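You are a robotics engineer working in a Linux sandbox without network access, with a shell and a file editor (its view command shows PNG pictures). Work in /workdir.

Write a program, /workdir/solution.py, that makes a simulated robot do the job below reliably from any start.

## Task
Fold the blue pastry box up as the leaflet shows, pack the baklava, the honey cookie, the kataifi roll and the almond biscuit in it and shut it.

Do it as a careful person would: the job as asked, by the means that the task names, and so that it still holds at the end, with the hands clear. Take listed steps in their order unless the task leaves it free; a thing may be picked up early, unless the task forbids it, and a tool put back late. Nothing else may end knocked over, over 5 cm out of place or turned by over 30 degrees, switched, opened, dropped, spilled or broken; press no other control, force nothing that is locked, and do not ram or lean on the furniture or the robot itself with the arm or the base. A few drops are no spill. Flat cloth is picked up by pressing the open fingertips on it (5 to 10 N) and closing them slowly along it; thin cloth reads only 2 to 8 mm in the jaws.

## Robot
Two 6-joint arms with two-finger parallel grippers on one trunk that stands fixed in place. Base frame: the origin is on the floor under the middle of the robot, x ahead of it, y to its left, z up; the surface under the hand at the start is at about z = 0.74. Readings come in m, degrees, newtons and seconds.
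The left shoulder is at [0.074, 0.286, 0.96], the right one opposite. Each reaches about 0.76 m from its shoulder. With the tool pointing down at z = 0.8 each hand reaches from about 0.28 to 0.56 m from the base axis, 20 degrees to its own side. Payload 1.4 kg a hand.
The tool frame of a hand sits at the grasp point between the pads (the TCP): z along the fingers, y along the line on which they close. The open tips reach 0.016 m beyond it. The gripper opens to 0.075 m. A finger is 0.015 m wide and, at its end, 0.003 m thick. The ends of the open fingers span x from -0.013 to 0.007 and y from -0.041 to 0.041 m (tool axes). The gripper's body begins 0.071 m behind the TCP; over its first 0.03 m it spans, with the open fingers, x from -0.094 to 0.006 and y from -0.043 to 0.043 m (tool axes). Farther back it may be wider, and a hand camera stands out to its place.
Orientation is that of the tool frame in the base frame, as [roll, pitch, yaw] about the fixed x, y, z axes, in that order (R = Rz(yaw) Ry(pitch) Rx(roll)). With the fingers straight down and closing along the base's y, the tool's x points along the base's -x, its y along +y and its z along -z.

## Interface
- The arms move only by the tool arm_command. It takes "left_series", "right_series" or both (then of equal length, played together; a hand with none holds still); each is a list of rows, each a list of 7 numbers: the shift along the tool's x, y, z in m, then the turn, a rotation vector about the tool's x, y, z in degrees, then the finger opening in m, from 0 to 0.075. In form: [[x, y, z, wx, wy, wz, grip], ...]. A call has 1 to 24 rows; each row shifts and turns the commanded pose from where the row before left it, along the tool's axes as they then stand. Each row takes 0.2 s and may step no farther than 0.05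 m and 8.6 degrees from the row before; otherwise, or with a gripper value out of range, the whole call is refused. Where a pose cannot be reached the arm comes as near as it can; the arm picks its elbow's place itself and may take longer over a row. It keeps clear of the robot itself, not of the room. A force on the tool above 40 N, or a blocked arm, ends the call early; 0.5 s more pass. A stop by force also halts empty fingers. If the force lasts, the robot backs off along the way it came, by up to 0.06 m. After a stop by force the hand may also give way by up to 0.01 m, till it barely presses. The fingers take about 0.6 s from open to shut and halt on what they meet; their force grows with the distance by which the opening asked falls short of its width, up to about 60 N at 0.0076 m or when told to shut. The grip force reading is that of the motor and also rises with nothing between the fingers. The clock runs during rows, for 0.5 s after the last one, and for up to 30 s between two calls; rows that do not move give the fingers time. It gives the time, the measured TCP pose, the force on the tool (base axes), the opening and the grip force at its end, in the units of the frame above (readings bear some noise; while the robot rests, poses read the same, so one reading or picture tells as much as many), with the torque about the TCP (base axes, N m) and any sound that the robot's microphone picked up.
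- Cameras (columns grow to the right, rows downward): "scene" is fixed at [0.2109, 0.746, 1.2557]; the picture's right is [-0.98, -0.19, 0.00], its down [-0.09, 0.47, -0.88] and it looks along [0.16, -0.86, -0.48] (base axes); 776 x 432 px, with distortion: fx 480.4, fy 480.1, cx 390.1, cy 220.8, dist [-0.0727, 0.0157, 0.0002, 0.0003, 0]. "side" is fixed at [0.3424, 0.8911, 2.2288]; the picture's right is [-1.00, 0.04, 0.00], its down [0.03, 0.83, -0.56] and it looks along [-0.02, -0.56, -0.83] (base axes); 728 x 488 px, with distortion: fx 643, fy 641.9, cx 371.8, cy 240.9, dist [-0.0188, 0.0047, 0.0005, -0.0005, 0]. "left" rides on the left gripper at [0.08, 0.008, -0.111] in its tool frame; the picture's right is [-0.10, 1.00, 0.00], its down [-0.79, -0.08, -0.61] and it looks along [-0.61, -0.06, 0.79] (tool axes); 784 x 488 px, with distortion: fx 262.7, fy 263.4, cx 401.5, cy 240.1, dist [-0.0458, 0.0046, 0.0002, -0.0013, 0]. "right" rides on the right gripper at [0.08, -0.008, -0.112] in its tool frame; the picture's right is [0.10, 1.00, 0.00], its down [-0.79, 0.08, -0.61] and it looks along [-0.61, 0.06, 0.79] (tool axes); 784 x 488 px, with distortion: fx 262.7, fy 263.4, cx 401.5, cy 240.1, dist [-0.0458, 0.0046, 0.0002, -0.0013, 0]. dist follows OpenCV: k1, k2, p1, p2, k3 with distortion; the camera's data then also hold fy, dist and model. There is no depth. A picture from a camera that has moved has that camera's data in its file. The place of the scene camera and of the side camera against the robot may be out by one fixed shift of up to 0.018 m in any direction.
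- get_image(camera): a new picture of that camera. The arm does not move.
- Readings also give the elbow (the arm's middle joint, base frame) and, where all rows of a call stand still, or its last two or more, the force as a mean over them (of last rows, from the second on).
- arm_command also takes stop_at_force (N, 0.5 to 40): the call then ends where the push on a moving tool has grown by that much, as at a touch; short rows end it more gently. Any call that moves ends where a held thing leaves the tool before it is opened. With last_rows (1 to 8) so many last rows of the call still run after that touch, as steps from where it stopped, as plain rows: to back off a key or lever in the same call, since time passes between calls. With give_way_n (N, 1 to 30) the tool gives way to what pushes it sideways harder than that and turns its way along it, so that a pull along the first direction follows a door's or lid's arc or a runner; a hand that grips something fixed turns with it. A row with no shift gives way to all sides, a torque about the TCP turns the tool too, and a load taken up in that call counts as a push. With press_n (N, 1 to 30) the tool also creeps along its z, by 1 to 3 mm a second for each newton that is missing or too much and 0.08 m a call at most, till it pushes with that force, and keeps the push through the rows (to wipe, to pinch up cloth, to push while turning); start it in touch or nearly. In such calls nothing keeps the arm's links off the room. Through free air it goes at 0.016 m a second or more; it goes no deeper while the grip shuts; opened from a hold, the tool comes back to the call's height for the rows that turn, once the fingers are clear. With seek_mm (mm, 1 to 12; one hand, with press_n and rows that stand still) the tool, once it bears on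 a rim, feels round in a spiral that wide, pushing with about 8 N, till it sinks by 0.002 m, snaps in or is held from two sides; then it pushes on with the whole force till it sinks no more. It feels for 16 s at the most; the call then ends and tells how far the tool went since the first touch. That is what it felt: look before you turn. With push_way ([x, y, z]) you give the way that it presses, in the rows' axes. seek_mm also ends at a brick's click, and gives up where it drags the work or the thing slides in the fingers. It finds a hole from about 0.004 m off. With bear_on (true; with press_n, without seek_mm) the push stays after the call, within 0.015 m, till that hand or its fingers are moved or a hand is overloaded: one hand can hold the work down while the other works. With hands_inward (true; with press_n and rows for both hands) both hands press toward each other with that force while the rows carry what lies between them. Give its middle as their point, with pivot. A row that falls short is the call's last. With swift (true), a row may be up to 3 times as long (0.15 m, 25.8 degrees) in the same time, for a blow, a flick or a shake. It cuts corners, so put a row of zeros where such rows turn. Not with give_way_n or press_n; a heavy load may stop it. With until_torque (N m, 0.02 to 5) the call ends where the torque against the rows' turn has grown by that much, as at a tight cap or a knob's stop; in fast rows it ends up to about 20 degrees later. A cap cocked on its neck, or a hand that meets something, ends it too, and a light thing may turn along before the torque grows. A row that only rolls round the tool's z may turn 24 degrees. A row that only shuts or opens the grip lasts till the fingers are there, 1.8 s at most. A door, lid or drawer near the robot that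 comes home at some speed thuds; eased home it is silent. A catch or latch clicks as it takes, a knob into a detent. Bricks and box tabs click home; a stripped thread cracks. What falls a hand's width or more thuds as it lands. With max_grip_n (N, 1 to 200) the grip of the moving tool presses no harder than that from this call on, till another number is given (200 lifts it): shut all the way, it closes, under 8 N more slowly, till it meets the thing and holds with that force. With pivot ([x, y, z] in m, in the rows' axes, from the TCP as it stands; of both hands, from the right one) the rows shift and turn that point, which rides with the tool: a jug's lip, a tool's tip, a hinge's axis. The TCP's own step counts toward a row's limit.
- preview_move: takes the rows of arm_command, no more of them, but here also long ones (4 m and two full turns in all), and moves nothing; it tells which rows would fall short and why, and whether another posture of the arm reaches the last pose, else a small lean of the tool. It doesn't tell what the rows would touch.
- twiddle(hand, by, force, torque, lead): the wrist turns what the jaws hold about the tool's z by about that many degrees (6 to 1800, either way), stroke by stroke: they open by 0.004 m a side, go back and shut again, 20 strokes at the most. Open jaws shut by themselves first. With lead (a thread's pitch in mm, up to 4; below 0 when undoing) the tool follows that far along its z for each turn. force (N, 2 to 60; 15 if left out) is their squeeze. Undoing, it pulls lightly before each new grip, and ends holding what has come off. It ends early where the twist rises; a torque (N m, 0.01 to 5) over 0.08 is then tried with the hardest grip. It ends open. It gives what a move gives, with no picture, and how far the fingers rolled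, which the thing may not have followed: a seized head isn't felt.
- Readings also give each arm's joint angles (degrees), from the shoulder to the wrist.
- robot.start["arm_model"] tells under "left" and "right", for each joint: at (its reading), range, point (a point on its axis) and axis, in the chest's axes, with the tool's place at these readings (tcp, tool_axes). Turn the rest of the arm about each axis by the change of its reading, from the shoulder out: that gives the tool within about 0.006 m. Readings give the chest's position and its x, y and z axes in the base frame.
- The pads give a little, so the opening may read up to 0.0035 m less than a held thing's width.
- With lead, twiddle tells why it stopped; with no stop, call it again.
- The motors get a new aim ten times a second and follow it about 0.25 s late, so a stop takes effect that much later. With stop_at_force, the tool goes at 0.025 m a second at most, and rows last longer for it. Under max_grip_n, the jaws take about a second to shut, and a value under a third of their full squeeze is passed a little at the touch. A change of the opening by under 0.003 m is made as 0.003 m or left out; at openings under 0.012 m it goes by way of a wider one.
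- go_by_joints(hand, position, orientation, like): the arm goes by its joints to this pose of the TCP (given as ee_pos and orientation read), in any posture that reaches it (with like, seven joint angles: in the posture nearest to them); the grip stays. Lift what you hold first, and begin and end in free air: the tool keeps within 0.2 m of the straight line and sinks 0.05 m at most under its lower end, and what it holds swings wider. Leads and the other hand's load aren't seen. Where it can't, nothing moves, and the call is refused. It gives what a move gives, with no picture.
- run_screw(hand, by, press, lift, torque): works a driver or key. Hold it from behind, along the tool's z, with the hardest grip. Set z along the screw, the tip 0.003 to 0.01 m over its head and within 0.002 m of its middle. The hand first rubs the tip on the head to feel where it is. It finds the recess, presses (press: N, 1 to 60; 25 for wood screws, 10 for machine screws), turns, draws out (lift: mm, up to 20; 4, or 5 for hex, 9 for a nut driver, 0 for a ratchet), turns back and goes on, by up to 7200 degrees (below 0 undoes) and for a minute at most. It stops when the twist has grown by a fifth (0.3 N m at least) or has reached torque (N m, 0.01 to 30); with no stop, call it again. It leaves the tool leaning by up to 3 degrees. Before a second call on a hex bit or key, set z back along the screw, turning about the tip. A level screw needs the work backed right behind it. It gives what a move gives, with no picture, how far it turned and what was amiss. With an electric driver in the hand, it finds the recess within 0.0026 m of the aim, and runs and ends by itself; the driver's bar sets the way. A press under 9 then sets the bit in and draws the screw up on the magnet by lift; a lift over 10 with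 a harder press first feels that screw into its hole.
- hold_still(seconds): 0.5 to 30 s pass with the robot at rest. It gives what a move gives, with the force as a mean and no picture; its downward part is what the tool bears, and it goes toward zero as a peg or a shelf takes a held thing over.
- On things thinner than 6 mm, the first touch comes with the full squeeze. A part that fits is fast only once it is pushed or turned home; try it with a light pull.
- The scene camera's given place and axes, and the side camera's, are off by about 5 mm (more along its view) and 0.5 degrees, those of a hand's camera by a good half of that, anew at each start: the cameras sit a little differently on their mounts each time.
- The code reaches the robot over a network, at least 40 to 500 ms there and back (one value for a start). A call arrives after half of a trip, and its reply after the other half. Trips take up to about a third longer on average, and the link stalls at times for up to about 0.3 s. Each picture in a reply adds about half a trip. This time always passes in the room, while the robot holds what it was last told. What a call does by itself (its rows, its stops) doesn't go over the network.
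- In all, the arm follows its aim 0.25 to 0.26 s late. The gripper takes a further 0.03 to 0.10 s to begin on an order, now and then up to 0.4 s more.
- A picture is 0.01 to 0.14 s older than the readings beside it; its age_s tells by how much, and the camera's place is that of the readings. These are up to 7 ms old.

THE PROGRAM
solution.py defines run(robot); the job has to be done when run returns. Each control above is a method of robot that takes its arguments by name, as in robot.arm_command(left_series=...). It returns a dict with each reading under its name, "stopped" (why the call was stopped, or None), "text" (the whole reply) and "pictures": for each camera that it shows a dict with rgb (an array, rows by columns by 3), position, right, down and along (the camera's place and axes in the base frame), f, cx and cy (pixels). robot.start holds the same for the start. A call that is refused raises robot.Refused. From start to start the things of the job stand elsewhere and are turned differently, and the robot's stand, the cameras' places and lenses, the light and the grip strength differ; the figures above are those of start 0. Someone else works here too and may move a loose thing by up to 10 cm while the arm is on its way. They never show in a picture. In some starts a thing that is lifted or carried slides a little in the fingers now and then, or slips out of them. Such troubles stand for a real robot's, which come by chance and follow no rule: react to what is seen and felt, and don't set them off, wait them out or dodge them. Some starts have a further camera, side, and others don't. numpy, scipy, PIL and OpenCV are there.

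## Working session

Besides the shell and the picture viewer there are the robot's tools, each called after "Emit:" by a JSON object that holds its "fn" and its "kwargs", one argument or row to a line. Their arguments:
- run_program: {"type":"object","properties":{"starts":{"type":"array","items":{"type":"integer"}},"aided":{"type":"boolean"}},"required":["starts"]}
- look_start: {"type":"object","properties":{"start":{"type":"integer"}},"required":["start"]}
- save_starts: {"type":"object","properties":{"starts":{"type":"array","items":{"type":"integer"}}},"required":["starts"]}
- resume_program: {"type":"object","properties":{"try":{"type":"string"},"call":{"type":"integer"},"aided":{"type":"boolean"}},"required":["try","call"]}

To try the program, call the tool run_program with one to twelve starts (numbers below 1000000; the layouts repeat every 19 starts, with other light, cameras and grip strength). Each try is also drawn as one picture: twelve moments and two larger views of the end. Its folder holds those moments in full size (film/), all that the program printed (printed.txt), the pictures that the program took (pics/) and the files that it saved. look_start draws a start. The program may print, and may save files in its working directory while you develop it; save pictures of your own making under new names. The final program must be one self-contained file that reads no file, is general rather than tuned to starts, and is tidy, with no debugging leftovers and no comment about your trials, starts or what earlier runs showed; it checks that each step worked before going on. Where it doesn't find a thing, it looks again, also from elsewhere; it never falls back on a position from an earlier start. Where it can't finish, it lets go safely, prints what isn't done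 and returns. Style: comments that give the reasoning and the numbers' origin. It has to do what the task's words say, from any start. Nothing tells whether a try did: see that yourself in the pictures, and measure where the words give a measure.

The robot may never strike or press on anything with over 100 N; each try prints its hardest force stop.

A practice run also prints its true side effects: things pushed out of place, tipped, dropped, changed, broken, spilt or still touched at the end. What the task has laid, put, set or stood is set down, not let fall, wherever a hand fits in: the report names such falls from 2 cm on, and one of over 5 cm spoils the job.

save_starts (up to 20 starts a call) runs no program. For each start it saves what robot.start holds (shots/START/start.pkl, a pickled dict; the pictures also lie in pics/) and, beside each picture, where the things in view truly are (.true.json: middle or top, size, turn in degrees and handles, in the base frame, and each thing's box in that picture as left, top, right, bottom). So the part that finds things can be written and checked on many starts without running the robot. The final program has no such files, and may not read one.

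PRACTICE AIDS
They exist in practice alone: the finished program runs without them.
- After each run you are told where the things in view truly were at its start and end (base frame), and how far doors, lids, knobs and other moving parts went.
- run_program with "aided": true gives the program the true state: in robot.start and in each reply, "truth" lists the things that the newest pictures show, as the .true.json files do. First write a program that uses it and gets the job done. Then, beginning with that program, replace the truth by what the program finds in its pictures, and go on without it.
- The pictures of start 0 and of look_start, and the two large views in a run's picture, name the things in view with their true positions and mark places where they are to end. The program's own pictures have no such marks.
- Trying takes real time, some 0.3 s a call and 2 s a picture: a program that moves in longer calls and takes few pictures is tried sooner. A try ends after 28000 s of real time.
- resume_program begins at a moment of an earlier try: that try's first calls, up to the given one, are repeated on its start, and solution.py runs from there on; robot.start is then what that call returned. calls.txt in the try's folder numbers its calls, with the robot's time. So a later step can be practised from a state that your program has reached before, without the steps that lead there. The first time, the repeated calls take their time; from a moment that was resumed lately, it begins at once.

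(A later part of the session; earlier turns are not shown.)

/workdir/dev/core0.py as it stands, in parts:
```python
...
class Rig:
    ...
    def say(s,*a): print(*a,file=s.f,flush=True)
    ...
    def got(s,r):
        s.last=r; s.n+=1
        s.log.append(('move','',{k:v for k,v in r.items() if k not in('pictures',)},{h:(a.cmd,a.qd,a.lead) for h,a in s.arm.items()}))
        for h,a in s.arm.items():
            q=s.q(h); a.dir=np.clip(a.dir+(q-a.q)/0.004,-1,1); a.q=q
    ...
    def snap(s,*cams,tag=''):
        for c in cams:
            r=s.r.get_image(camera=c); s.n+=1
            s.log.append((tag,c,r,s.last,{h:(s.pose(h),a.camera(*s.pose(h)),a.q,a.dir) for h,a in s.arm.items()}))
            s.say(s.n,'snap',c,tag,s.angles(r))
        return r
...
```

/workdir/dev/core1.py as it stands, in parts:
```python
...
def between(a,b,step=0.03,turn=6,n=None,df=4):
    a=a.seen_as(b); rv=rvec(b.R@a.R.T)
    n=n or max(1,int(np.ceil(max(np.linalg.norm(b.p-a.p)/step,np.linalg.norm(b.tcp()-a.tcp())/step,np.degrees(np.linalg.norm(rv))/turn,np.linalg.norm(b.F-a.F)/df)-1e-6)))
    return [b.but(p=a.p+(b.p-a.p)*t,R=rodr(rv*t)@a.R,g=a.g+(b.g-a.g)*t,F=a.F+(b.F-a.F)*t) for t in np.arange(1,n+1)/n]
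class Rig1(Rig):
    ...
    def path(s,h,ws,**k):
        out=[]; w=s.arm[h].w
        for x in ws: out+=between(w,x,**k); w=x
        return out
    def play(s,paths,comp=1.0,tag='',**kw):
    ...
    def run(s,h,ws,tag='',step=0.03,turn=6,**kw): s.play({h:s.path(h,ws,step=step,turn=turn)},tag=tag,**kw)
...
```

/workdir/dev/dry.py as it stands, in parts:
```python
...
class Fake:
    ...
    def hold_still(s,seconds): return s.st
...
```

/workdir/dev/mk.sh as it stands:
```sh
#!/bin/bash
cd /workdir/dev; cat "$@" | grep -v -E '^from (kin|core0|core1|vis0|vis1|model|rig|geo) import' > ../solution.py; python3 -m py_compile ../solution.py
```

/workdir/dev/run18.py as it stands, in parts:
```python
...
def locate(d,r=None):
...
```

Emit:
{"fn": "run_program", "kwargs": {
  "starts": [18],
  "aided": true
}}

```text
start 18: the program ran to its end; ended at 36 s after 29 calls; force stops 0; side effects: sweet box back is still touched; picture: runs/029_start18/film.png
truly, at the start (base frame, m): blue pastry box middle [0.408, -0.043, 0.741], turned -97.0 degrees; baklava middle [0.404, 0.317, 0.759], turned -5.0 degrees; blue pastry box inside top [0.412, -0.043, 0.742], turned -97.0 degrees; honey cookie middle [0.416, 0.392, 0.759], turned -12.0 degrees; kataifi roll middle [0.54, -0.393, 0.759], turned -2.0 degrees; almond biscuit middle [0.536, -0.318, 0.759], turned 5.0 degrees; blue pastry box right front ear middle [0.316, -0.153, 0.741], turned to -0.0 degrees (shut 90.0, open 0.0); blue pastry box right outer wall middle [0.392, -0.168, 0.741], turned to 0.0 degrees (shut 90.0, open 0.0); blue pastry box front wall middle [0.331, -0.033, 0.741], turned to 0.0 degrees (shut 90.0, open 0.0); blue pastry box right wall top middle [0.388, -0.195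, 0.741], turned to 0.0 degrees (shut 90.0, open 0.0); blue pastry box left front ear middle [0.348, 0.088, 0.741], turned to -0.0 degrees (shut 90.0, open 0.0); blue pastry box right inner wall middle [0.385, -0.221, 0.741], turned to 0.0 degrees (shut 90.0, open 0.0); blue pastry box right back ear middle [0.469, -0.173, 0.741], turned to 0.0 degrees (shut 90.0, open 0.0); blue pastry box left outer wall middle [0.424, 0.082, 0.741], turned to 0.0 degrees (shut 90.0, open 0.0); blue pastry box left wall top middle [0.428, 0.109, 0.741], turned to 0.0 degrees (shut 90.0, open 0.0); blue pastry box back wall middle [0.486, -0.053, 0.741], turned to -0.0 degrees (shut 90.0, open 0.0)
truly, at the end (base frame, m): blue pastry box middle [0.423, -0.051, 0.741], turned -96.0 degrees; baklava middle [0.404, 0.317, 0.759], turned -5.0 degrees; blue pastry box inside top [0.427, -0.051, 0.742], turned -96.0 degrees; honey cookie middle [0.416, 0.392, 0.759], turned -12.0 degrees; kataifi roll middle [0.54, -0.393, 0.759], turned -2.0 degrees; almond biscuit middle [0.536, -0.318, 0.759], turned 5.0 degrees; blue pastry box back wall middle [0.501, -0.059, 0.741], turned to -0.0 degrees (shut 90.0, open 0.0); blue pastry box front wall middle [0.345, -0.043, 0.741], turned to -0.1 degrees (shut 90.0, open 0.0); blue pastry box lid middle [0.578, -0.067, 0.741], turned to 0.2 degrees (shut 90.0, open 0.0); blue pastry box right front ear middle [0.334, -0.164, 0.741], turned to 0.0 degrees (shut 90.0, open 0.0); blue pastry box right back ear middle [0.487, -0.18, 0.741], turned to 0.4 degrees (shut 90.0, open 0.0); blue pastry box left back ear middle [0.512, 0.062, 0.741], turned to 0.3 degrees (shut 90.0, open 0.0); blue pastry box right lid wing middle [0.569, -0.177, 0.741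], turned to 0.6 degrees (shut 90.0, open 0.0); blue pastry box left lid wing middle [0.592, 0.043, 0.741], turned to 0.4 degrees (shut 90.0, open 0.0); blue pastry box tuck flap middle [0.652, -0.075, 0.741], turned to -0.0 degrees (shut 90.0, open 0.0); blue pastry box right outer wall middle [0.41, -0.176, 0.741], turned to 0.0 degrees (shut 90.0, open 0.0)
truly, parts that move: blue pastry box right front ear turns from 90 (shut) to 0 (open) degrees: -0 at the start, -0 to -0 on the way, 0 at the end; blue pastry box right outer wall turns from 90 (shut) to 0 (open) degrees: 0 at the start, 0 to 0.1 on the way, 0 at the end; blue pastry box front wall turns from 90 (shut) to 0 (open) degrees: 0 at the start, -0.1 to 0.2 on the way, -0.1 at the end; blue pastry box right wall top turns from 90 (shut) to 0 (open) degrees: 0 at the start, 0 to 0 on the way, 0 at the end; blue pastry box left front ear turns from 90 (shut) to 0 (open) degrees: -0 at the start, -0 to -0 on the way, 0 at the end; blue pastry box right inner wall turns from 90 (shut) to 0 (open) degrees: 0 at the start, 0 to 0 on the way, 0 at the end; blue pastry box right back ear turns from 90 (shut) to 0 (open) degrees: 0 at the start, 0 to 0.4 on the way, 0.4 at the end; blue pastry box left outer wall turns from 90 (shut) to 0 (open) degrees: 0 at the start, 0 to 0 on the way, 0 at the end
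unreachable press
```

```bash
cd /workdir; cat runs/029*/log.txt | cut -c1-130 | grep -v -E '^[0-9]+  [lr] |press l|snap right  $'
```

```text
--- 20 6 3 7 7
3 press r [  26 -110   -1] e [ 1 -4 -1] F [ 1 -1  9] w35 
4 push r [ 27 -98  -1] e [ 2  2 -1] F [  3 -10   3] w36  box(0.409 -0.043 0.741 y-97 t0)
5 ease r [ 26 -97   0] e [1 3 0] F [ 1 -8  0] w36  box(0.411 -0.043 0.741 y-98 t0)
6 lift r [ 26 -95   1] e [ 1  5 -1] F [ 2 -7 -2] w36  box(0.412 -0.044 0.742 y-98 t0)
7 lift r [ 25 -94   5] e [0 6 0] F [ 0 -6 -1] w36  box(0.414 -0.043 0.743 y-98 t2)
8 lift r [ 25 -94  10] e [0 6 1] F [ 1 -6 -2] w36  box(0.414 -0.043 0.745 y-98 t4) bw=2
9 snap right 20 6 7  bw=2
--- 20 10 3 7 7
13 press r [  29 -111   -1] e [ 4 -5 -1] F [0 0 6] w35 
14 push r [ 28 -95  -1] e [ 3  5 -1] F [ 2 -9  3] w36  box(0.417 -0.046 0.741 y-97 t0)
15 ease r [ 25 -95   0] e [0 5 0] F [ 1 -7  1] w36  box(0.418 -0.046 0.741 y-97 t0)
16 lift r [ 25 -94   1] e [ 0  6 -1] F [ 0 -7 -3] w36 
17 lift r [  9 -55  23] e [-16  45  18] F [1 0 0] w35 
18 snap right 20 10 7 
--- 30 6 3 7 7
22 press r [  28 -109   -2] e [ 3 -3 -2] F [0 0 7] w35 
23 push r [ 27 -95  -1] e [ 2  5 -1] F [ 1 -9  3] w36  box(0.422 -0.050 0.741 y-96 t0)
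24 ease r [ 25 -93   1] e [0 7 1] F [ 1 -9  1] w36  box(0.423 -0.051 0.741 y-96 t0)
25 lift r [ 11 -47  23] e [-14  53  21] F [-1  2 -1] w35 
26 snap right 30 6 7 
--- 30 10 3 7 7
```

```bash
cd /workdir/dev; cat > e18.py <<'E'
def body(d):
    B,T,Wp=d.B,d.T,d.W
    h='right'; G=0.04; V=-0.074
    locate(d)
    H=lambda z,F=(0,0,0): Wp((-0.07,V,z),(-90,40),0,0,F)
    S=lambda x,z,pitch,r,fi=0,fn=0: Wp((0.1473+x,V,z),(0,pitch,r),G,-1,(-fi,0,-fn))
    d.run('left',[Wp((-0.1,V,0.1),(-90,40),0),H(0.03)]); d.run(h,[S(0.004,0.06,20,10)])
    for pitch,r,N,push,bite in ((10,6,3,7,5),(10,14,3,7,4),(25,6,3,7,4),(25,14,3,7,5),(25,25,3,6,3),(35,10,3,6,4),(10,10,2,5,3),(15,10,3,6,4)):
        locate(d); d.say('---',pitch,r,N,push,bite)
        try:
            d.play({'left':d.path('left',[H(0.02),H(0.002),H(0.002,(0,0,-15))]),h:d.path(h,[S(0.003,0.02,pitch,r),S(0.003,0,pitch,r),S(0.003,0,pitch,r,0,N+1)])},tag='press')
            d.play({h:between(d.arm[h].w,S(-0.002,0,pitch,r,push,N),n=4)},tag='push')
            d.play({h:[S(-0.002,0,pitch,r,bite,N/2),S(-0.002,0,pitch,r,bite,0),S(-0.002,0.004,pitch,r,bite),S(-0.002,0.008,pitch,r,bite)]},tag='lift')
            d.snap(h,tag='%d %d %d'%(pitch,r,bite))
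        except Stop: pass
        if pitch==15: break
        d.play({h:d.path(h,[S(0.02,0.02,pitch,r)])}); d.play({'left':d.path('left',[H(0.002),H(0.02)])})
        d.last=d.last|{'truth':d.snap(h)['truth']}; d.log.pop()
    def P(a,r,ro,f=0,g=G): 
        c,s=np.cos(np.radians(a)),np.sin(np.radians(a)); return Wp((0.0983+r*c,V,0.001+r*s),(0,pitch,ro),g,-1,(-f*c,0,-f*s))
    def arc(steps,tag=''):
        d.play({h:[P(*x) for x in steps]},tag=tag); d.snap(h,tag=tag)
    arc([(15,0.047,13,4),(22,0.047,16,3),(35,0.047,20,2),(45,0.046,22,1)],'lift')
    a0=45
    for top in (60,90,120,150,170,182):
        arc([(a,0.036,22) for a in np.linspace(a0,top,int((top-a0)/10)+2)[1:]],'to%d'%top)
        a0=max(20,top/2-25)
        arc([(a,0.036,22) for a in np.linspace(top,a0,int((top-a0)/15)+2)[1:]],'back')
        d.got(d.r.hold_still(seconds=3)); d.snap(h,tag='rest')
    d.got(d.r.hold_still(seconds=30)); d.snap(h,tag='rest')
    arc([(a,0.036,22) for a in np.linspace(a0,182,12)],'again')
    d.got(d.r.hold_still(seconds=20)); d.snap(h,tag='held')
    arc([(a,0.036,22) for a in np.linspace(182,a0,8)],'back')
    for t in (3,30,30): d.got(d.r.hold_still(seconds=t)); d.snap(h,tag='rest')
E
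./mk.sh kin.py core0.py core1.py run18.py e18.py; python3 dry.py
```

```text
dry run over
hands
cmd
low
```

Emit:
{"fn": "run_program", "kwargs": {
  "starts": [18],
  "aided": true
}}

```text
start 18: the program ran to its end; ended at 22 s after 18 calls; force stops 2, the hardest at 40 N; side effects: sweet box front is still touched; picture: runs/030_start18/film.png
truly, at the start (base frame, m): blue pastry box middle [0.408, -0.043, 0.741], turned -97.0 degrees; baklava middle [0.404, 0.317, 0.759], turned -5.0 degrees; blue pastry box inside top [0.412, -0.043, 0.742], turned -97.0 degrees; honey cookie middle [0.416, 0.392, 0.759], turned -12.0 degrees; kataifi roll middle [0.54, -0.393, 0.759], turned -2.0 degrees; almond biscuit middle [0.536, -0.318, 0.759], turned 5.0 degrees; blue pastry box right front ear middle [0.316, -0.153, 0.741], turned to -0.0 degrees (shut 90.0, open 0.0); blue pastry box right outer wall middle [0.392, -0.168, 0.741], turned to 0.0 degrees (shut 90.0, open 0.0); blue pastry box front wall middle [0.331, -0.033, 0.741], turned to 0.0 degrees (shut 90.0, open 0.0); blue pastry box right wall top middle [0.388, -0.195, 0.741], turned to 0.0 degrees (shut 90.0, open 0.0); blue pastry box left front ear middle [0.348, 0.088, 0.741], turned to -0.0 degrees (shut 90.0, open 0.0); blue pastry box right inner wall middle [0.385, -0.221, 0.741], turned to 0.0 degrees (shut 90.0, open 0.0); blue pastry box right back ear middle [0.469, -0.173, 0.741], turned to 0.0 degrees (shut 90.0, open 0.0); blue pastry box left outer wall middle [0.424, 0.082, 0.741], turned to 0.0 degrees (shut 90.0, open 0.0); blue pastry box left wall top middle [0.428, 0.109, 0.741], turned to 0.0 degrees (shut 90.0, open 0.0); blue pastry box back wall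 middle [0.486, -0.053, 0.741], turned to -0.0 degrees (shut 90.0, open 0.0)
truly, at the end (base frame, m): blue pastry box middle [0.408, -0.043, 0.741], turned -97.0 degrees; baklava middle [0.404, 0.317, 0.759], turned -5.0 degrees; blue pastry box inside top [0.412, -0.044, 0.742], turned -97.0 degrees; honey cookie middle [0.416, 0.392, 0.759], turned -12.0 degrees; kataifi roll middle [0.54, -0.393, 0.759], turned -2.0 degrees; almond biscuit middle [0.536, -0.318, 0.759], turned 5.0 degrees; blue pastry box right front ear middle [0.316, -0.154, 0.741], turned to 0.2 degrees (shut 90.0, open 0.0); blue pastry box left front ear middle [0.348, 0.087, 0.741], turned to 1.1 degrees (shut 90.0, open 0.0); blue pastry box front wall middle [0.331, -0.033, 0.741], turned to 0.1 degrees (shut 90.0, open 0.0); blue pastry box right outer wall middle [0.392, -0.168, 0.741], turned to 0.1 degrees (shut 90.0, open 0.0); blue pastry box right wall top middle [0.389, -0.195, 0.741], turned to -0.0 degrees (shut 90.0, open 0.0); blue pastry box left outer wall middle [0.424, 0.082, 0.741], turned to 0.6 degrees (shut 90.0, open 0.0); blue pastry box right inner wall middle [0.385, -0.222, 0.741], turned to -0.0 degrees (shut 90.0, open 0.0); blue pastry box left wall top middle [0.428, 0.109, 0.742], turned to -0.0 degrees (shut 90.0, open 0.0); blue pastry box left inner wall middle [0.431, 0.136, 0.742], turned to -0.0 degrees (shut 90.0, open 0.0); blue pastry box right back ear middle [0.469, -0.174, 0.741], turned to -0.0 degrees (shut 90.0, open 0.0)
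truly, parts that move: blue pastry box right front ear turns from 90 (shut) to 0 (open) degrees: -0 at the start, -0 to 10.2 on the way, 0.2 at the end; blue pastry box right outer wall turns from 90 (shut) to 0 (open) degrees: 0 at the start, 0 to 0.1 on the way, 0.1 at the end; blue pastry box front wall turns from 90 (shut) to 0 (open) degrees: 0 at the start, 0 to 0.1 on the way, 0.1 at the end; blue pastry box right wall top turns from 90 (shut) to 0 (open) degrees: 0 at the start, 0 to 0 on the way, -0 at the end; blue pastry box left front ear turns from 90 (shut) to 0 (open) degrees: -0 at the start, -0 to 1.1 on the way, 1.1 at the end; blue pastry box right inner wall turns from 90 (shut) to 0 (open) degrees: 0 at the start, 0 to 0 on the way, -0 at the end; blue pastry box right back ear turns from 90 (shut) to 0 (open) degrees: 0 at the start, 0 to 0 on the way, -0 at the end; blue pastry box left outer wall turns from 90 (shut) to 0 (open) degrees: 0 at the start, 0 to 0.6 on the way, 0.6 at the end
stopped press
```

```bash
cd /workdir; cat runs/030*/log.txt | cut -c1-130 | grep -v -E '^[0-9]+  [lr] |press |snap right  $'
```

```text
--- 10 6 3 7 5
4 push r [144 -78  -1] e [-1 -4 -1] F [ 8 -2  4] w41 
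5 lift r [144 -79   7] e [-1 -5 -1] F [ 5 -1 -2] w40  rfe=10
6 snap right 10 6 5  rfe=10
--- 10 14 3 7 4
STOP stopped in row 5 (left hand): the force on the tool passed its limit at 40 N (the readings are from after the stop); the comm
--- 25 6 3 7 4
STOP stopped in row 4 (left hand): the force on the tool passed its limit at 40 N (the readings are from after the stop); the comm
--- 25 14 3 7 5
STOP None ["right hand out of reach, approached as far as the arm can: row 4 (row 4: the arm would meet the robot's body; short by
```

```bash
cd /workdir/dev; python3 - <<'E'
s=open('e18.py').read()
s=s.replace("((10,6,3,7,5),(10,14,3,7,4),(25,6,3,7,4),(25,14,3,7,5),(25,25,3,6,3),(35,10,3,6,4),(10,10,2,5,3),(15,10,3,6,4))","((10,14,3,7,4),(0,6,3,7,4),(-10,14,3,7,5),(10,25,3,6,3),(-20,10,3,6,4),(10,10,2,5,3),(5,10,3,6,4))").replace('pitch==15','pitch==5')
s=s.replace("[H(0.02),H(0.002),H(0.002,(0,0,-15))]","[H(0.02),H(0.009),H(0.005),H(0.002),H(0.002,(0,0,-13))]").replace("S(0.003,0,pitch,r),","S(0.003,0.007,pitch,r),S(0.003,0.003,pitch,r),S(0.003,0,pitch,r),").replace("S(0.004,0.06,20,10)","S(0.004,0.06,10,10)")
open('e18.py','w').write(s)
E
./mk.sh kin.py core0.py core1.py run18.py e18.py; python3 dry.py
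```

```text
dry run over
hands
cmd
low
```

Emit:
{"fn": "run_program", "kwargs": {
  "starts": [18],
  "aided": true
}}

```text
start 18: the program ran to its end; ended at 234 s after 100 calls; force stops 0; side effects: sweet box front is still touched; picture: runs/031_start18/film.png
truly, at the start (base frame, m): blue pastry box middle [0.408, -0.043, 0.741], turned -97.0 degrees; baklava middle [0.404, 0.317, 0.759], turned -5.0 degrees; blue pastry box inside top [0.412, -0.043, 0.742], turned -97.0 degrees; honey cookie middle [0.416, 0.392, 0.759], turned -12.0 degrees; kataifi roll middle [0.54, -0.393, 0.759], turned -2.0 degrees; almond biscuit middle [0.536, -0.318, 0.759], turned 5.0 degrees; blue pastry box right front ear middle [0.316, -0.153, 0.741], turned to -0.0 degrees (shut 90.0, open 0.0); blue pastry box right outer wall middle [0.392, -0.168, 0.741], turned to 0.0 degrees (shut 90.0, open 0.0); blue pastry box front wall middle [0.331, -0.033, 0.741], turned to 0.0 degrees (shut 90.0, open 0.0); blue pastry box right wall top middle [0.388, -0.195, 0.741], turned to 0.0 degrees (shut 90.0, open 0.0); blue pastry box left front ear middle [0.348, 0.088, 0.741], turned to -0.0 degrees (shut 90.0, open 0.0); blue pastry box right inner wall middle [0.385, -0.221, 0.741], turned to 0.0 degrees (shut 90.0, open 0.0); blue pastry box right back ear middle [0.469, -0.173, 0.741], turned to 0.0 degrees (shut 90.0, open 0.0); blue pastry box left outer wall middle [0.424, 0.082, 0.741], turned to 0.0 degrees (shut 90.0, open 0.0); blue pastry box left wall top middle [0.428, 0.109, 0.741], turned to 0.0 degrees (shut 90.0, open 0.0); blue pastry box back wall middle [0.486, -0.053, 0.741], turned to -0.0 degrees (shut 90.0, open 0.0)
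truly, at the end (base frame, m): blue pastry box middle [0.408, -0.043, 0.741], turned -98.0 degrees; baklava middle [0.404, 0.317, 0.759], turned -5.0 degrees; blue pastry box inside top [0.412, -0.044, 0.742], turned -98.0 degrees; honey cookie middle [0.416, 0.392, 0.759], turned -12.0 degrees; kataifi roll middle [0.54, -0.393, 0.759], turned -2.0 degrees; almond biscuit middle [0.536, -0.318, 0.759], turned 5.0 degrees; blue pastry box left front ear middle [0.348, 0.087, 0.741], turned to 0.1 degrees (shut 90.0, open 0.0); blue pastry box right front ear middle [0.316, -0.154, 0.741], turned to 0.6 degrees (shut 90.0, open 0.0); blue pastry box front wall middle [0.33, -0.033, 0.741], turned to 0.1 degrees (shut 90.0, open 0.0); blue pastry box left outer wall middle [0.424, 0.082, 0.741], turned to 0.0 degrees (shut 90.0, open 0.0); blue pastry box right outer wall middle [0.392, -0.168, 0.741], turned to -0.0 degrees (shut 90.0, open 0.0); blue pastry box left wall top middle [0.428, 0.109, 0.741], turned to -0.0 degrees (shut 90.0, open 0.0); blue pastry box right wall top middle [0.388, -0.195, 0.741], turned to -0.0 degrees (shut 90.0, open 0.0); blue pastry box right inner wall middle [0.384, -0.222, 0.741], turned to -0.0 degrees (shut 90.0, open 0.0); blue pastry box left inner wall middle [0.432, 0.135, 0.741], turned to -0.0 degrees (shut 90.0, open 0.0); blue pastry box left back ear middle [0.5, 0.067, 0.741], turned to -0.0 degrees (shut 90.0, open 0.0)
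truly, parts that move: blue pastry box right front ear turns from 90 (shut) to 0 (open) degrees: -0 at the start, -0 to 10.5 on the way, 0.6 at the end; blue pastry box right outer wall turns from 90 (shut) to 0 (open) degrees: 0 at the start, 0 to 0 on the way, -0 at the end; blue pastry box front wall turns from 90 (shut) to 0 (open) degrees: 0 at the start, 0 to 0.1 on the way, 0.1 at the end; blue pastry box right wall top turns from 90 (shut) to 0 (open) degrees: 0 at the start, 0 to 0 on the way, -0 at the end; blue pastry box left front ear turns from 90 (shut) to 0 (open) degrees: -0 at the start, -0 to 0.1 on the way, 0.1 at the end; blue pastry box right inner wall turns from 90 (shut) to 0 (open) degrees: 0 at the start, 0 to 0 on the way, -0 at the end; blue pastry box right back ear turns from 90 (shut) to 0 (open) degrees: 0 at the start, 0 to 0 on the way, -0 at the end; blue pastry box left outer wall turns from 90 (shut) to 0 (open) degrees: 0 at the start, 0 to 0 on the way, 0 at the end
```

```bash
cd /workdir; cat runs/031*/log.txt | cut -c1-130 | grep -v -E '^[0-9]+  [lr] |press |snap right  $'
```

```text
--- 10 14 3 7 4
4 push r [145 -77  -1] e [-1 -3 -1] F [ 8 -3  3] w41 
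5 lift r [134 -73  10] e [-11   1   2] F [ 0 -1 -2] w40 
6 snap right 10 14 4 
--- 0 6 3 7 4
11 push r [144 -74  -1] e [-1  0 -1] F [7 0 2] w41 
12 lift r [145 -74   7] e [-1  0 -1] F [ 4  1 -2] w40  rfe=10
13 snap right 0 6 4  rfe=10
--- -10 14 3 7 5
18 push r [144 -72   0] e [-1  2  0] F [ 9 -3  5] w41 
19 lift r [125 -71  12] e [-20   3   4] F [ 0  0 -2] w40 
20 snap right -10 14 5 
--- 10 25 3 6 3
25 push r [145 -75   0] e [ 0 -1  0] F [ 8 -1  4] w40 
26 lift r [139 -74  10] e [-7  0  2] F [ 0 -1 -2] w40 
27 snap right 10 25 3 
--- -20 10 3 6 4
32 push r [145 -75   1] e [-1 -1  1] F [ 9 -4  6] w41 
33 lift r [129 -74  12] e [-17   0   4] F [ 0  0 -2] w40 
34 snap right -20 10 4 
--- 10 10 2 5 3
39 push r [145 -76  -1] e [-1 -2 -1] F [ 6 -1  4] w40 
40 lift r [145 -76   7] e [ 0 -2 -1] F [ 3 -1 -2] w40  rfe=10
41 snap right 10 10 3  rfe=10
--- 5 10 3 6 4
46 push r [145 -75  -1] e [-1 -1 -1] F [ 8 -1  2] w40 
47 lift r [145 -75   8] e [-1 -1  0] F [ 3 -1 -2] w40  rfe=10
48 snap right 5 10 4  rfe=10
49 lift r [126 -73  33] e [-4  1  0] F [ 0  2 -1] w40 
50 snap right lift 
51 to60 r [117 -73  35] e [1 1 3] F [ 1  0 -1] w40 
52 snap right to60 
53 back r [132 -76  13] e [ 0 -2 -1] F [0 0 1] w40 
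54 snap right back 
56 snap right rest 
57 to90 r [102 -76  35] e [ 4 -2 -2] F [ 2 -1  1] w40 
58 snap right to90 
59 back r [131 -75  12] e [-1 -1 -1] F [0 0 1] w40 
60 snap right back 
62 snap right rest 
63 to120 r [ 83 -75  31] e [ 2 -1 -1] F [ 2 -2  1] w40 
64 snap right to120 
65 back r [127 -76  20] e [-1 -2 -1] F [ 0 -1  2] w40 
66 snap right back 
68 snap right rest 
69 to150 r [ 69 -73  17] e [ 2  1 -2] F [ 2 -1  2] w40 
70 snap right to150 
71 back r [121 -75  27] e [-1 -1 -2] F [0 0 1] w40 
72 snap right back 
74 snap right rest 
75 to170 r [ 66 -73   5] e [ 3  1 -2] F [ 1 -1  1] w40 
76 snap right to170 
77 back r [115 -75  30] e [-1 -1 -2] F [-1  2  0] w40 
78 snap right back 
80 snap right rest 
81 to182 r [ 62 -72   1] e [0 2 1] F [0 1 2] w40 
82 snap right to182 
83 back r [112 -75  32] e [-1 -1 -2] F [-1  2  0] w40 
84 snap right back 
86 snap right rest 
88 snap right rest 
89 again r [ 64 -73   1] e [2 1 1] F [1 1 4] w40 
90 snap right again 
92 snap right held 
93 back r [112 -75  34] e [-1 -1  0] F [-1  3 -1] w40 
94 snap right back 
96 snap right rest 
98 snap right rest 
100 snap right rest  box(0.408 -0.043 0.741 y-98 t0)
```

```bash
cd /workdir/dev; python3 - <<'E'
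s=open('e18.py').read()
s=s.replace("((10,14,3,7,4),(0,6,3,7,4),(-10,14,3,7,5),(10,25,3,6,3),(-20,10,3,6,4),(10,10,2,5,3),(5,10,3,6,4))","((5,5,3,6,5),)")
s=s.replace("arc([(15,0.047,13,4),(22,0.047,16,3),(35,0.047,20,2),(45,0.046,22,1)],'lift')\n    a0=45",
"""arc([(a,0.047,5,5) for a in (16,23,30)],'lift'); arc([(a,0.047,5,5) for a in (38,46,54,60)],'lift')
    arc([(60,0.047,5,2),(60,0.05,5,0),(55,0.058,5),(35,0.062,10),(10,0.062,22),(8,0.052,22)],'off'); d.got(d.r.hold_still(seconds=3)); d.snap(h,tag='rest')
    arc([(15,0.046,22),(25,0.043,22),(35,0.04,22)],'under')
    a0=35""").replace("(60,90,120,150,170,182)","(90,120,150,170,182)")
open('e18.py','w').write(s)
E
./mk.sh kin.py core0.py core1.py run18.py e18.py; python3 dry.py
```

```text
dry run over
hands
cmd
low
```

Emit:
{"fn": "run_program", "kwargs": {
  "starts": [18],
  "aided": true
}}

```text
start 18: the program ran to its end; ended at 188 s after 60 calls; force stops 0; side effects: sweet box front is still touched; picture: runs/032_start18/film.png
truly, at the start (base frame, m): blue pastry box middle [0.408, -0.043, 0.741], turned -97.0 degrees; baklava middle [0.404, 0.317, 0.759], turned -5.0 degrees; blue pastry box inside top [0.412, -0.043, 0.742], turned -97.0 degrees; honey cookie middle [0.416, 0.392, 0.759], turned -12.0 degrees; kataifi roll middle [0.54, -0.393, 0.759], turned -2.0 degrees; almond biscuit middle [0.536, -0.318, 0.759], turned 5.0 degrees; blue pastry box right front ear middle [0.316, -0.153, 0.741], turned to -0.0 degrees (shut 90.0, open 0.0); blue pastry box right outer wall middle [0.392, -0.168, 0.741], turned to 0.0 degrees (shut 90.0, open 0.0); blue pastry box front wall middle [0.331, -0.033, 0.741], turned to 0.0 degrees (shut 90.0, open 0.0); blue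 pastry box right wall top middle [0.388, -0.195, 0.741], turned to 0.0 degrees (shut 90.0, open 0.0); blue pastry box left front ear middle [0.348, 0.088, 0.741], turned to -0.0 degrees (shut 90.0, open 0.0); blue pastry box right inner wall middle [0.385, -0.221, 0.741], turned to 0.0 degrees (shut 90.0, open 0.0); blue pastry box right back ear middle [0.469, -0.173, 0.741], turned to 0.0 degrees (shut 90.0, open 0.0); blue pastry box left outer wall middle [0.424, 0.082, 0.741], turned to 0.0 degrees (shut 90.0, open 0.0); blue pastry box left wall top middle [0.428, 0.109, 0.741], turned to 0.0 degrees (shut 90.0, open 0.0); blue pastry box back wall middle [0.486, -0.053, 0.741], turned to -0.0 degrees (shut 90.0, open 0.0)
truly, at the end (base frame, m): blue pastry box middle [0.408, -0.043, 0.741], turned -98.0 degrees; baklava middle [0.404, 0.317, 0.759], turned -5.0 degrees; blue pastry box inside top [0.412, -0.044, 0.742], turned -98.0 degrees; honey cookie middle [0.416, 0.392, 0.759], turned -12.0 degrees; kataifi roll middle [0.54, -0.393, 0.759], turned -2.0 degrees; almond biscuit middle [0.536, -0.318, 0.759], turned 5.0 degrees; blue pastry box left front ear middle [0.348, 0.087, 0.741], turned to 0.1 degrees (shut 90.0, open 0.0); blue pastry box right front ear middle [0.316, -0.153, 0.746], turned to 11.5 degrees (shut 90.0, open 0.0); blue pastry box front wall middle [0.331, -0.033, 0.741], turned to 0.1 degrees (shut 90.0, open 0.0); blue pastry box left outer wall middle [0.425, 0.081, 0.741], turned to 0.0 degrees (shut 90.0, open 0.0); blue pastry box right outer wall middle [0.392, -0.168, 0.741], turned to -0.0 degrees (shut 90.0, open 0.0); blue pastry box right wall top middle [0.388, -0.195, 0.741], turned to -0.0 degrees (shut 90.0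, open 0.0); blue pastry box left wall top middle [0.428, 0.109, 0.741], turned to -0.0 degrees (shut 90.0, open 0.0); blue pastry box right inner wall middle [0.384, -0.222, 0.741], turned to -0.0 degrees (shut 90.0, open 0.0); blue pastry box left inner wall middle [0.432, 0.135, 0.741], turned to -0.0 degrees (shut 90.0, open 0.0); blue pastry box left back ear middle [0.5, 0.067, 0.741], turned to -0.0 degrees (shut 90.0, open 0.0)
truly, parts that move: blue pastry box right front ear turns from 90 (shut) to 0 (open) degrees: -0 at the start, -0 to 28.2 on the way, 11.5 at the end; blue pastry box right outer wall turns from 90 (shut) to 0 (open) degrees: 0 at the start, 0 to 0 on the way, -0 at the end; blue pastry box front wall turns from 90 (shut) to 0 (open) degrees: 0 at the start, 0 to 0.1 on the way, 0.1 at the end; blue pastry box right wall top turns from 90 (shut) to 0 (open) degrees: 0 at the start, 0 to 0 on the way, -0 at the end; blue pastry box left front ear turns from 90 (shut) to 0 (open) degrees: -0 at the start, -0 to 0.1 on the way, 0.1 at the end; blue pastry box right inner wall turns from 90 (shut) to 0 (open) degrees: 0 at the start, 0 to 0 on the way, -0 at the end; blue pastry box right back ear turns from 90 (shut) to 0 (open) degrees: 0 at the start, 0 to 0 on the way, -0 at the end; blue pastry box left outer wall turns from 90 (shut) to 0 (open) degrees: 0 at the start, 0 to 0 on the way, 0 at the end
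```

```bash
cd /workdir; cat runs/032*/log.txt | cut -c1-130 | grep -v -E '^[0-9]+  [lr] |press |snap right  $'
```

```text
--- 5 5 3 6 5
4 push r [144 -75  -1] e [-1 -1 -1] F [ 8 -2  0] w40 
5 lift r [144 -75   7] e [-1 -1 -1] F [ 6  0 -1] w40  rfe=10
6 snap right 5 5 5  rfe=10
7 lift r [139 -76  22] e [ 0 -2 -3] F [5 0 0] w40  rfe=28
8 snap right lift  rfe=28
9 lift r [111 -72  37] e [-11   2  -5] F [ 1  0 -1] w40  rfe=12
10 snap right lift  rfe=12
11 off r [148 -72   8] e [-1  2  0] F [ 1 -1  1] w40  rfe=12
12 snap right off  rfe=12
14 snap right rest  rfe=12
15 under r [133 -74  24] e [2 0 0] F [ 1  0 -1] w40  rfe=12
16 snap right under  rfe=12
17 to90 r [100 -76  36] e [ 2 -2 -1] F [ 2 -3  0] w40  rfe=12
18 snap right to90  rfe=12
19 back r [132 -75  12] e [ 0 -1 -1] F [0 1 2] w40  rfe=12
20 snap right back  rfe=12
22 snap right rest  rfe=12
23 to120 r [ 82 -74  30] e [ 2  0 -2] F [ 2 -2  0] w40  rfe=12
24 snap right to120  rfe=12
25 back r [126 -76  20] e [-1 -2 -1] F [ 0 -1  1] w40  rfe=12
26 snap right back  rfe=12
28 snap right rest  rfe=12
29 to150 r [ 68 -74  19] e [1 0 0] F [1 0 0] w40  rfe=12
30 snap right to150  rfe=12
31 back r [120 -75  28] e [-1 -1 -1] F [-1  1  1] w40  rfe=12
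32 snap right back  rfe=12
34 snap right rest  rfe=12
35 to170 r [ 65 -74   7] e [2 0 0] F [1 0 1] w40  rfe=12
36 snap right to170  rfe=12
37 back r [116 -77  31] e [-1 -3 -1] F [-1  3  0] w40  rfe=12
38 snap right back  rfe=12
40 snap right rest  rfe=12
41 to182 r [ 63 -73   1] e [1 1 1] F [ 1 -1  2] w40  rfe=12
42 snap right to182  rfe=12
43 back r [113 -76  33] e [ 0 -2 -1] F [-2  3 -1] w40  rfe=12
44 snap right back  rfe=12
46 snap right rest  rfe=12
48 snap right rest  rfe=12
49 again r [ 63 -73   1] e [0 1 1] F [1 0 4] w40  rfe=12
50 snap right again  rfe=12
52 snap right held  box(0.408 -0.043 0.741 y-98 t0) rfe=12
53 back r [112 -76  32] e [-1 -2 -2] F [-1  2 -1] w40  rfe=12
54 snap right back  rfe=12
56 snap right rest  rfe=12
58 snap right rest  rfe=12
60 snap right rest  rfe=12
```

```bash
cd /workdir/dev; cat > e19.py <<'E'
def body(d):
    B,T,Wp=d.B,d.T,d.W
    h='right'; G=0.04; V=-0.074
    locate(d)
    H=lambda z,F=(0,0,0): Wp((-0.07,V,z),(-90,40),0,0,F)
    S=lambda x,z,pitch,r,fi=0,fn=0: Wp((0.1473+x,V,z),(0,pitch,r),G,-1,(-fi,0,-fn))
    d.run('left',[Wp((-0.1,V,0.1),(-90,40),0),H(0.03)]); d.run(h,[S(0.004,0.06,10,10)])
    pitch,r,N,push,bite=5,5,3,6,5
    def P(a,r,ro,f=0,g=G): 
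        c,s=np.cos(np.radians(a)),np.sin(np.radians(a)); return Wp((0.0983+r*c,V,0.001+r*s),(0,pitch,ro),g,-1,(-f*c,0,-f*s))
    def arc(steps,tag=''):
        d.play({h:[P(*x) for x in steps]},tag=tag)
    d.play({'left':d.path('left',[H(0.02),H(0.009),H(0.005),H(0.002),H(0.002,(0,0,-13))]),h:d.path(h,[S(0.003,0.02,pitch,r),S(0.003,0.007,pitch,r),S(0.003,0.003,pitch,r),S(0.003,0,pitch,r),S(0.003,0,pitch,r,0,N+1)])},tag='press')
    d.play({h:between(d.arm[h].w,S(-0.002,0,pitch,r,push,N),n=4)+[S(-0.002,0,pitch,r,bite,N/2),S(-0.002,0,pitch,r,bite,0)]+[P(a,0.047,5,5) for a in (6,16,28,40,52)]},tag='lift')
    arc([(52,0.047,5,2),(52,0.05,5,0),(48,0.058,8),(35,0.062,14),(20,0.062,20),(5,0.062,25),(2,0.056,30)],'off'); d.got(d.r.hold_still(seconds=3)); d.snap(h,tag='rest')
    arc([(2,0.05,30),(3,0.044,30),(8,0.04,30,1),(18,0.04,30,1),(30,0.04,30,1),(40,0.039,30,1),(50,0.038,30)],'under')
    a0=50
    for top in (60,90,120,150,170,182):
        arc([(a,0.036,25) for a in np.linspace(a0,top,int((top-a0)/10)+2)[1:]],'to%d'%top)
        a0=max(15,top/2-30)
        arc([(a,0.036,25) for a in np.linspace(top,a0,int((top-a0)/15)+2)[1:]],'back')
        d.got(d.r.hold_still(seconds=3)); d.snap(h,tag='rest')
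    d.got(d.r.hold_still(seconds=30)); d.snap(h,tag='rest')
    arc([(a,0.036,25) for a in np.linspace(a0,182,12)],'again')
    d.got(d.r.hold_still(seconds=20)); d.snap(h,tag='held')
    arc([(a,0.036,25) for a in np.linspace(182,a0,8)],'back')
    for t in (3,30,30): d.got(d.r.hold_still(seconds=t)); d.snap(h,tag='rest')
E
./mk.sh kin.py core0.py core1.py run18.py e19.py; python3 dry.py
```

```text
dry run over
hands
cmd
low
```

Emit:
{"fn": "run_program", "kwargs": {
  "starts": [18],
  "aided": true
}}

```text
start 18: the program ran to its end; ended at 191 s after 44 calls; force stops 0; side effects: sweet box front is still touched; picture: runs/033_start18/film.png
truly, at the start (base frame, m): blue pastry box middle [0.408, -0.043, 0.741], turned -97.0 degrees; baklava middle [0.404, 0.317, 0.759], turned -5.0 degrees; blue pastry box inside top [0.412, -0.043, 0.742], turned -97.0 degrees; honey cookie middle [0.416, 0.392, 0.759], turned -12.0 degrees; kataifi roll middle [0.54, -0.393, 0.759], turned -2.0 degrees; almond biscuit middle [0.536, -0.318, 0.759], turned 5.0 degrees; blue pastry box right front ear middle [0.316, -0.153, 0.741], turned to -0.0 degrees (shut 90.0, open 0.0); blue pastry box right outer wall middle [0.392, -0.168, 0.741], turned to 0.0 degrees (shut 90.0, open 0.0); blue pastry box front wall middle [0.331, -0.033, 0.741], turned to 0.0 degrees (shut 90.0, open 0.0); blue pastry box right wall top middle [0.388, -0.195, 0.741], turned to 0.0 degrees (shut 90.0, open 0.0); blue pastry box left front ear middle [0.348, 0.088, 0.741], turned to -0.0 degrees (shut 90.0, open 0.0); blue pastry box right inner wall middle [0.385, -0.221, 0.741], turned to 0.0 degrees (shut 90.0, open 0.0); blue pastry box right back ear middle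 [0.469, -0.173, 0.741], turned to 0.0 degrees (shut 90.0, open 0.0); blue pastry box left outer wall middle [0.424, 0.082, 0.741], turned to 0.0 degrees (shut 90.0, open 0.0); blue pastry box left wall top middle [0.428, 0.109, 0.741], turned to 0.0 degrees (shut 90.0, open 0.0); blue pastry box back wall middle [0.486, -0.053, 0.741], turned to -0.0 degrees (shut 90.0, open 0.0)
truly, at the end (base frame, m): blue pastry box middle [0.408, -0.043, 0.741], turned -98.0 degrees; baklava middle [0.404, 0.317, 0.759], turned -5.0 degrees; blue pastry box inside top [0.412, -0.044, 0.742], turned -98.0 degrees; honey cookie middle [0.416, 0.392, 0.759], turned -12.0 degrees; kataifi roll middle [0.54, -0.393, 0.759], turned -2.0 degrees; almond biscuit middle [0.536, -0.318, 0.759], turned 5.0 degrees; blue pastry box right front ear middle [0.32, -0.125, 0.764], turned to 103.7 degrees (shut 90.0, open 0.0); blue pastry box left front ear middle [0.348, 0.087, 0.741], turned to 0.1 degrees (shut 90.0, open 0.0); blue pastry box front wall middle [0.331, -0.033, 0.741], turned to 0.1 degrees (shut 90.0, open 0.0); blue pastry box left outer wall middle [0.425, 0.081, 0.741], turned to 0.0 degrees (shut 90.0, open 0.0); blue pastry box right outer wall middle [0.392, -0.168, 0.741], turned to -0.0 degrees (shut 90.0, open 0.0); blue pastry box right wall top middle [0.388, -0.195, 0.741], turned to -0.0 degrees (shut 90.0, open 0.0); blue pastry box left wall top middle [0.428, 0.109, 0.741], turned to -0.0 degrees (shut 90.0, open 0.0); blue pastry box right inner wall middle [0.384, -0.222, 0.741], turned to -0.0 degrees (shut 90.0, open 0.0); blue pastry box left inner wall middle [0.432, 0.135, 0.741], turned to -0.0 degrees (shut 90.0, open 0.0); blue pastry box left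 back ear middle [0.5, 0.067, 0.741], turned to -0.0 degrees (shut 90.0, open 0.0)
truly, parts that move: blue pastry box right front ear turns from 90 (shut) to 0 (open) degrees: -0 at the start, -0 to 172 on the way, 103.7 at the end; blue pastry box right outer wall turns from 90 (shut) to 0 (open) degrees: 0 at the start, 0 to 0 on the way, -0 at the end; blue pastry box front wall turns from 90 (shut) to 0 (open) degrees: 0 at the start, 0 to 0.1 on the way, 0.1 at the end; blue pastry box right wall top turns from 90 (shut) to 0 (open) degrees: 0 at the start, 0 to 0 on the way, -0 at the end; blue pastry box left front ear turns from 90 (shut) to 0 (open) degrees: -0 at the start, -0 to 0.1 on the way, 0.1 at the end; blue pastry box right inner wall turns from 90 (shut) to 0 (open) degrees: 0 at the start, 0 to 0 on the way, -0 at the end; blue pastry box right back ear turns from 90 (shut) to 0 (open) degrees: 0 at the start, 0 to 0 on the way, -0 at the end; blue pastry box left outer wall turns from 90 (shut) to 0 (open) degrees: 0 at the start, 0 to 0 on the way, 0 at the end
```

```bash
cd /workdir; cat runs/033*/log.txt | cut -c1-130 | grep -v -E '^[0-9]+  [lr] |press |snap right  $'
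```

```text
4 lift r [117 -73  34] e [-10   1  -4] F [ 1  1 -1] w40  rfe=11
5 off r [153 -75   4] e [-1 -1  1] F [-1  0  2] w40  rfe=11
7 snap right rest  rfe=11
8 under r [127 -76  28] e [ 4 -2 -2] F [ 2 -1 -2] w40  rfe=50
9 to60 r [120 -76  31] e [ 4 -2 -1] F [ 2  0 -1] w40  rfe=59
10 back r [134 -75  10] e [ 1 -1  0] F [-1  0  1] w40  rfe=33
12 snap right rest  rfe=32
13 to90 r [103 -75  34] e [ 4 -1 -3] F [ 2 -3  0] w40  rfe=84
14 back r [133 -75  10] e [ 0 -1  0] F [-1  2  0] w40  rfe=41
16 snap right rest  rfe=40
17 to120 r [ 84 -75  31] e [ 4 -1 -1] F [ 1 -1  0] w40  rfe=115
18 back r [129 -76  18] e [ 0 -2 -1] F [ 0 -1  2] w40  rfe=57
20 snap right rest  rfe=57
21 to150 r [ 69 -74  18] e [ 2  0 -1] F [ 2 -2  1] w40  rfe=148
22 back r [122 -78  25] e [-1 -4 -1] F [-1  0  1] w40  rfe=75
24 snap right rest  rfe=75
25 to170 r [ 63 -73   8] e [0 1 1] F [0 1 1] w40  rfe=169
26 back r [119 -75  30] e [ 0 -1 -1] F [-1 -1  2] w40  rfe=86
28 snap right rest  rfe=86
29 to182 r [ 64 -74   5] e [2 0 6] F [ 3 -2  6] w40  rfe=172
30 back r [115 -77  31] e [ 0 -3 -1] F [-2  2 -2] w40  rfe=92
32 snap right rest  rfe=92
34 snap right rest  rfe=92
35 again r [ 65 -74   5] e [3 0 5] F [1 0 8] w40  rfe=172
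37 snap right held  rfe=172
38 back r [115 -77  31] e [-1 -3 -1] F [-1  1  1] w40  box(0.408 -0.043 0.741 y-98 t0) rfe=104
40 snap right rest  rfe=104
42 snap right rest  rfe=104
44 snap right rest  rfe=104
```

```bash
cd /workdir/dev; python3 - <<'E'
s=open('e19.py').read()
i=s.index("    a0=50")
s=s[:i]+'''    def rest(a0,a1):
        arc([(a,0.036,25) for a in np.linspace(a0,a1,6)],'back'); d.got(d.r.hold_still(seconds=2)); d.snap(h,tag='rest')
    for t in (2,4,8,15,30,60,120):
        arc([(a,0.036,25) for a in np.linspace(50,100,6)],'hold %d'%t)
        for k in range(int(np.ceil(t/30))): d.got(d.r.hold_still(seconds=min(t,30)))
        rest(100,25)
    for t in (30,30): d.got(d.r.hold_still(seconds=t)); d.snap(h,tag='rest')
    for t in (0.5,2,4,8,15,30,60):
        arc([(a,0.036,25) for a in np.linspace(70,170,9)],'hold %d'%t)
        for k in range(int(np.ceil(t/30))): d.got(d.r.hold_still(seconds=min(t,30)))
        rest(170,60)
    # unfold with the inner finger
    arc([(60,0.05,25),(60,0.07,10),(100,0.07,0),(140,0.07,0),(165,0.07,0)])
    Q=lambda a,r: Wp((0.0983+r*np.cos(np.radians(a)),V,0.001+r*np.sin(np.radians(a))),(0,pitch,0),G,1)
    d.run(h,[Wp((0.04,V,0.06),(0,pitch,0),G,1),Q(165,0.05),Q(160,0.04)])
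    for low in (100,80,60,30):
        d.play({h:[Q(a,0.038) for a in np.linspace(160,low,9)]},tag='unfold %d'%low)
        d.play({h:[Q(a,0.038) for a in np.linspace(low,160,9)]},tag='back'); d.got(d.r.hold_still(seconds=2)); d.snap(h,tag='rest')
'''
s=s.replace("d.run(h,[Wp((0.04,V,0.06),(0,pitch,0),G,1),Q(165,0.05),Q(160,0.04)])","d.run(h,[Wp((0.03,V,0.06),(0,pitch,0),G,1),Wp((0.03,V,0.012),(0,pitch,0),G,1)])")
s=s.replace("    arc([(60,0.05,25),(60,0.07,10),(100,0.07,0),(140,0.07,0),(165,0.07,0)])\n","    arc([(60,0.05,25),(60,0.075,10)]); d.run(h,[Wp((0.08,V,0.07),(0,pitch,0),G,-1)])\n")
s=s.replace("G,1)","G,-1)")
open('e20.py','w').write(s)
E
./mk.sh kin.py core0.py core1.py run18.py e20.py; python3 dry.py
```

```text
dry run over
hands 1 finger-1_3 body 90 ; 25 finger-1_4 body 91 unfold 100; 25 finger-1_4 body 92 back; 25 finger-1_4 body 95 unfold 80;
cmd 7 finger1_3 finger1_3 90 ; 23 finger1_3 finger1_3 104 back; 23 finger1_3 finger1_3 100 back; 23 finger1_3 finger1_3 96 back;
low
```

```bash
cd /workdir/dev; sed -i 's/Wp((-0.07,V,z)/Wp((-0.09,V,z)/; s/Wp((0.03,V,/Wp((0.045,V,/g' e20.py; ./mk.sh kin.py core0.py core1.py run18.py e20.py; python3 dry.py
```

```text
dry run over
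hands 20 finger1_3 body 90 ;
cmd
low
```

Emit:
{"fn": "run_program", "kwargs": {
  "starts": [18],
  "aided": true
}}

```text
start 18: the program ran to its end; ended at 577 s after 106 calls; force stops 0; side effects: sweet box front is still touched; picture: runs/034_start18/film.png
truly, at the start (base frame, m): blue pastry box middle [0.408, -0.043, 0.741], turned -97.0 degrees; baklava middle [0.404, 0.317, 0.759], turned -5.0 degrees; blue pastry box inside top [0.412, -0.043, 0.742], turned -97.0 degrees; honey cookie middle [0.416, 0.392, 0.759], turned -12.0 degrees; kataifi roll middle [0.54, -0.393, 0.759], turned -2.0 degrees; almond biscuit middle [0.536, -0.318, 0.759], turned 5.0 degrees; blue pastry box right front ear middle [0.316, -0.153, 0.741], turned to -0.0 degrees (shut 90.0, open 0.0); blue pastry box right outer wall middle [0.392, -0.168, 0.741], turned to 0.0 degrees (shut 90.0, open 0.0); blue pastry box front wall middle [0.331, -0.033, 0.741], turned to 0.0 degrees (shut 90.0, open 0.0); blue pastry box right wall top middle [0.388, -0.195, 0.741], turned to 0.0 degrees (shut 90.0, open 0.0); blue pastry box left front ear middle [0.348, 0.088, 0.741], turned to -0.0 degrees (shut 90.0, open 0.0); blue pastry box right inner wall middle [0.385, -0.221, 0.741], turned to 0.0 degrees (shut 90.0, open 0.0); blue pastry box right back ear middle [0.469, -0.173, 0.741], turned to 0.0 degrees (shut 90.0, open 0.0); blue pastry box left outer wall middle [0.424, 0.082, 0.741], turned to 0.0 degrees (shut 90.0, open 0.0); blue pastry box left wall top middle [0.428, 0.109, 0.741], turned to 0.0 degrees (shut 90.0, open 0.0); blue pastry box back wall middle [0.486, -0.053, 0.741], turned to -0.0 degrees (shut 90.0, open 0.0)
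truly, at the end (base frame, m): blue pastry box middle [0.408, -0.046, 0.741], turned -98.0 degrees; baklava middle [0.404, 0.317, 0.759], turned -5.0 degrees; blue pastry box inside top [0.412, -0.046, 0.742], turned -98.0 degrees; honey cookie middle [0.416, 0.392, 0.759], turned -12.0 degrees; kataifi roll middle [0.54, -0.393, 0.759], turned -2.0 degrees; almond biscuit middle [0.536, -0.318, 0.759], turned 5.0 degrees; blue pastry box left front ear middle [0.349, 0.085, 0.741], turned to 0.2 degrees (shut 90.0, open 0.0); blue pastry box front wall middle [0.33, -0.035, 0.741], turned to 0.1 degrees (shut 90.0, open 0.0); blue pastry box right front ear middle [0.316, -0.144, 0.761], turned to 58.5 degrees (shut 90.0, open 0.0); blue pastry box left outer wall middle [0.426, 0.079, 0.741], turned to 0.0 degrees (shut 90.0, open 0.0); blue pastry box left wall top middle [0.429, 0.106, 0.741], turned to -0.0 degrees (shut 90.0, open 0.0); blue pastry box left inner wall middle [0.433, 0.132, 0.741], turned to -0.0 degrees (shut 90.0, open 0.0); blue pastry box right outer wall middle [0.39, -0.171, 0.741], turned to -0.0 degrees (shut 90.0, open 0.0); blue pastry box right wall top middle [0.386, -0.198, 0.741], turned to 0.0 degrees (shut 90.0, open 0.0); blue pastry box left back ear middle [0.501, 0.064, 0.741], turned to -0.0 degrees (shut 90.0, open 0.0); blue pastry box right inner wall middle [0.382, -0.224, 0.741], turned to 0.0 degrees (shut 90.0, open 0.0)
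truly, parts that move: blue pastry box right front ear turns from 90 (shut) to 0 (open) degrees: -0 at the start, -0 to 171.1 on the way, 58.5 at the end; blue pastry box right outer wall turns from 90 (shut) to 0 (open) degrees: 0 at the start, 0 to 0 on the way, -0 at the end; blue pastry box front wall turns from 90 (shut) to 0 (open) degrees: 0 at the start, 0 to 0.1 on the way, 0.1 at the end; blue pastry box right wall top turns from 90 (shut) to 0 (open) degrees: 0 at the start, 0 to 0 on the way, 0 at the end; blue pastry box left front ear turns from 90 (shut) to 0 (open) degrees: -0 at the start, -0 to 0.2 on the way, 0.2 at the end; blue pastry box right inner wall turns from 90 (shut) to 0 (open) degrees: 0 at the start, 0 to 0 on the way, 0 at the end; blue pastry box right back ear turns from 90 (shut) to 0 (open) degrees: 0 at the start, 0 to 0 on the way, -0 at the end; blue pastry box left outer wall turns from 90 (shut) to 0 (open) degrees: 0 at the start, 0 to 0.1 on the way, 0 at the end
```

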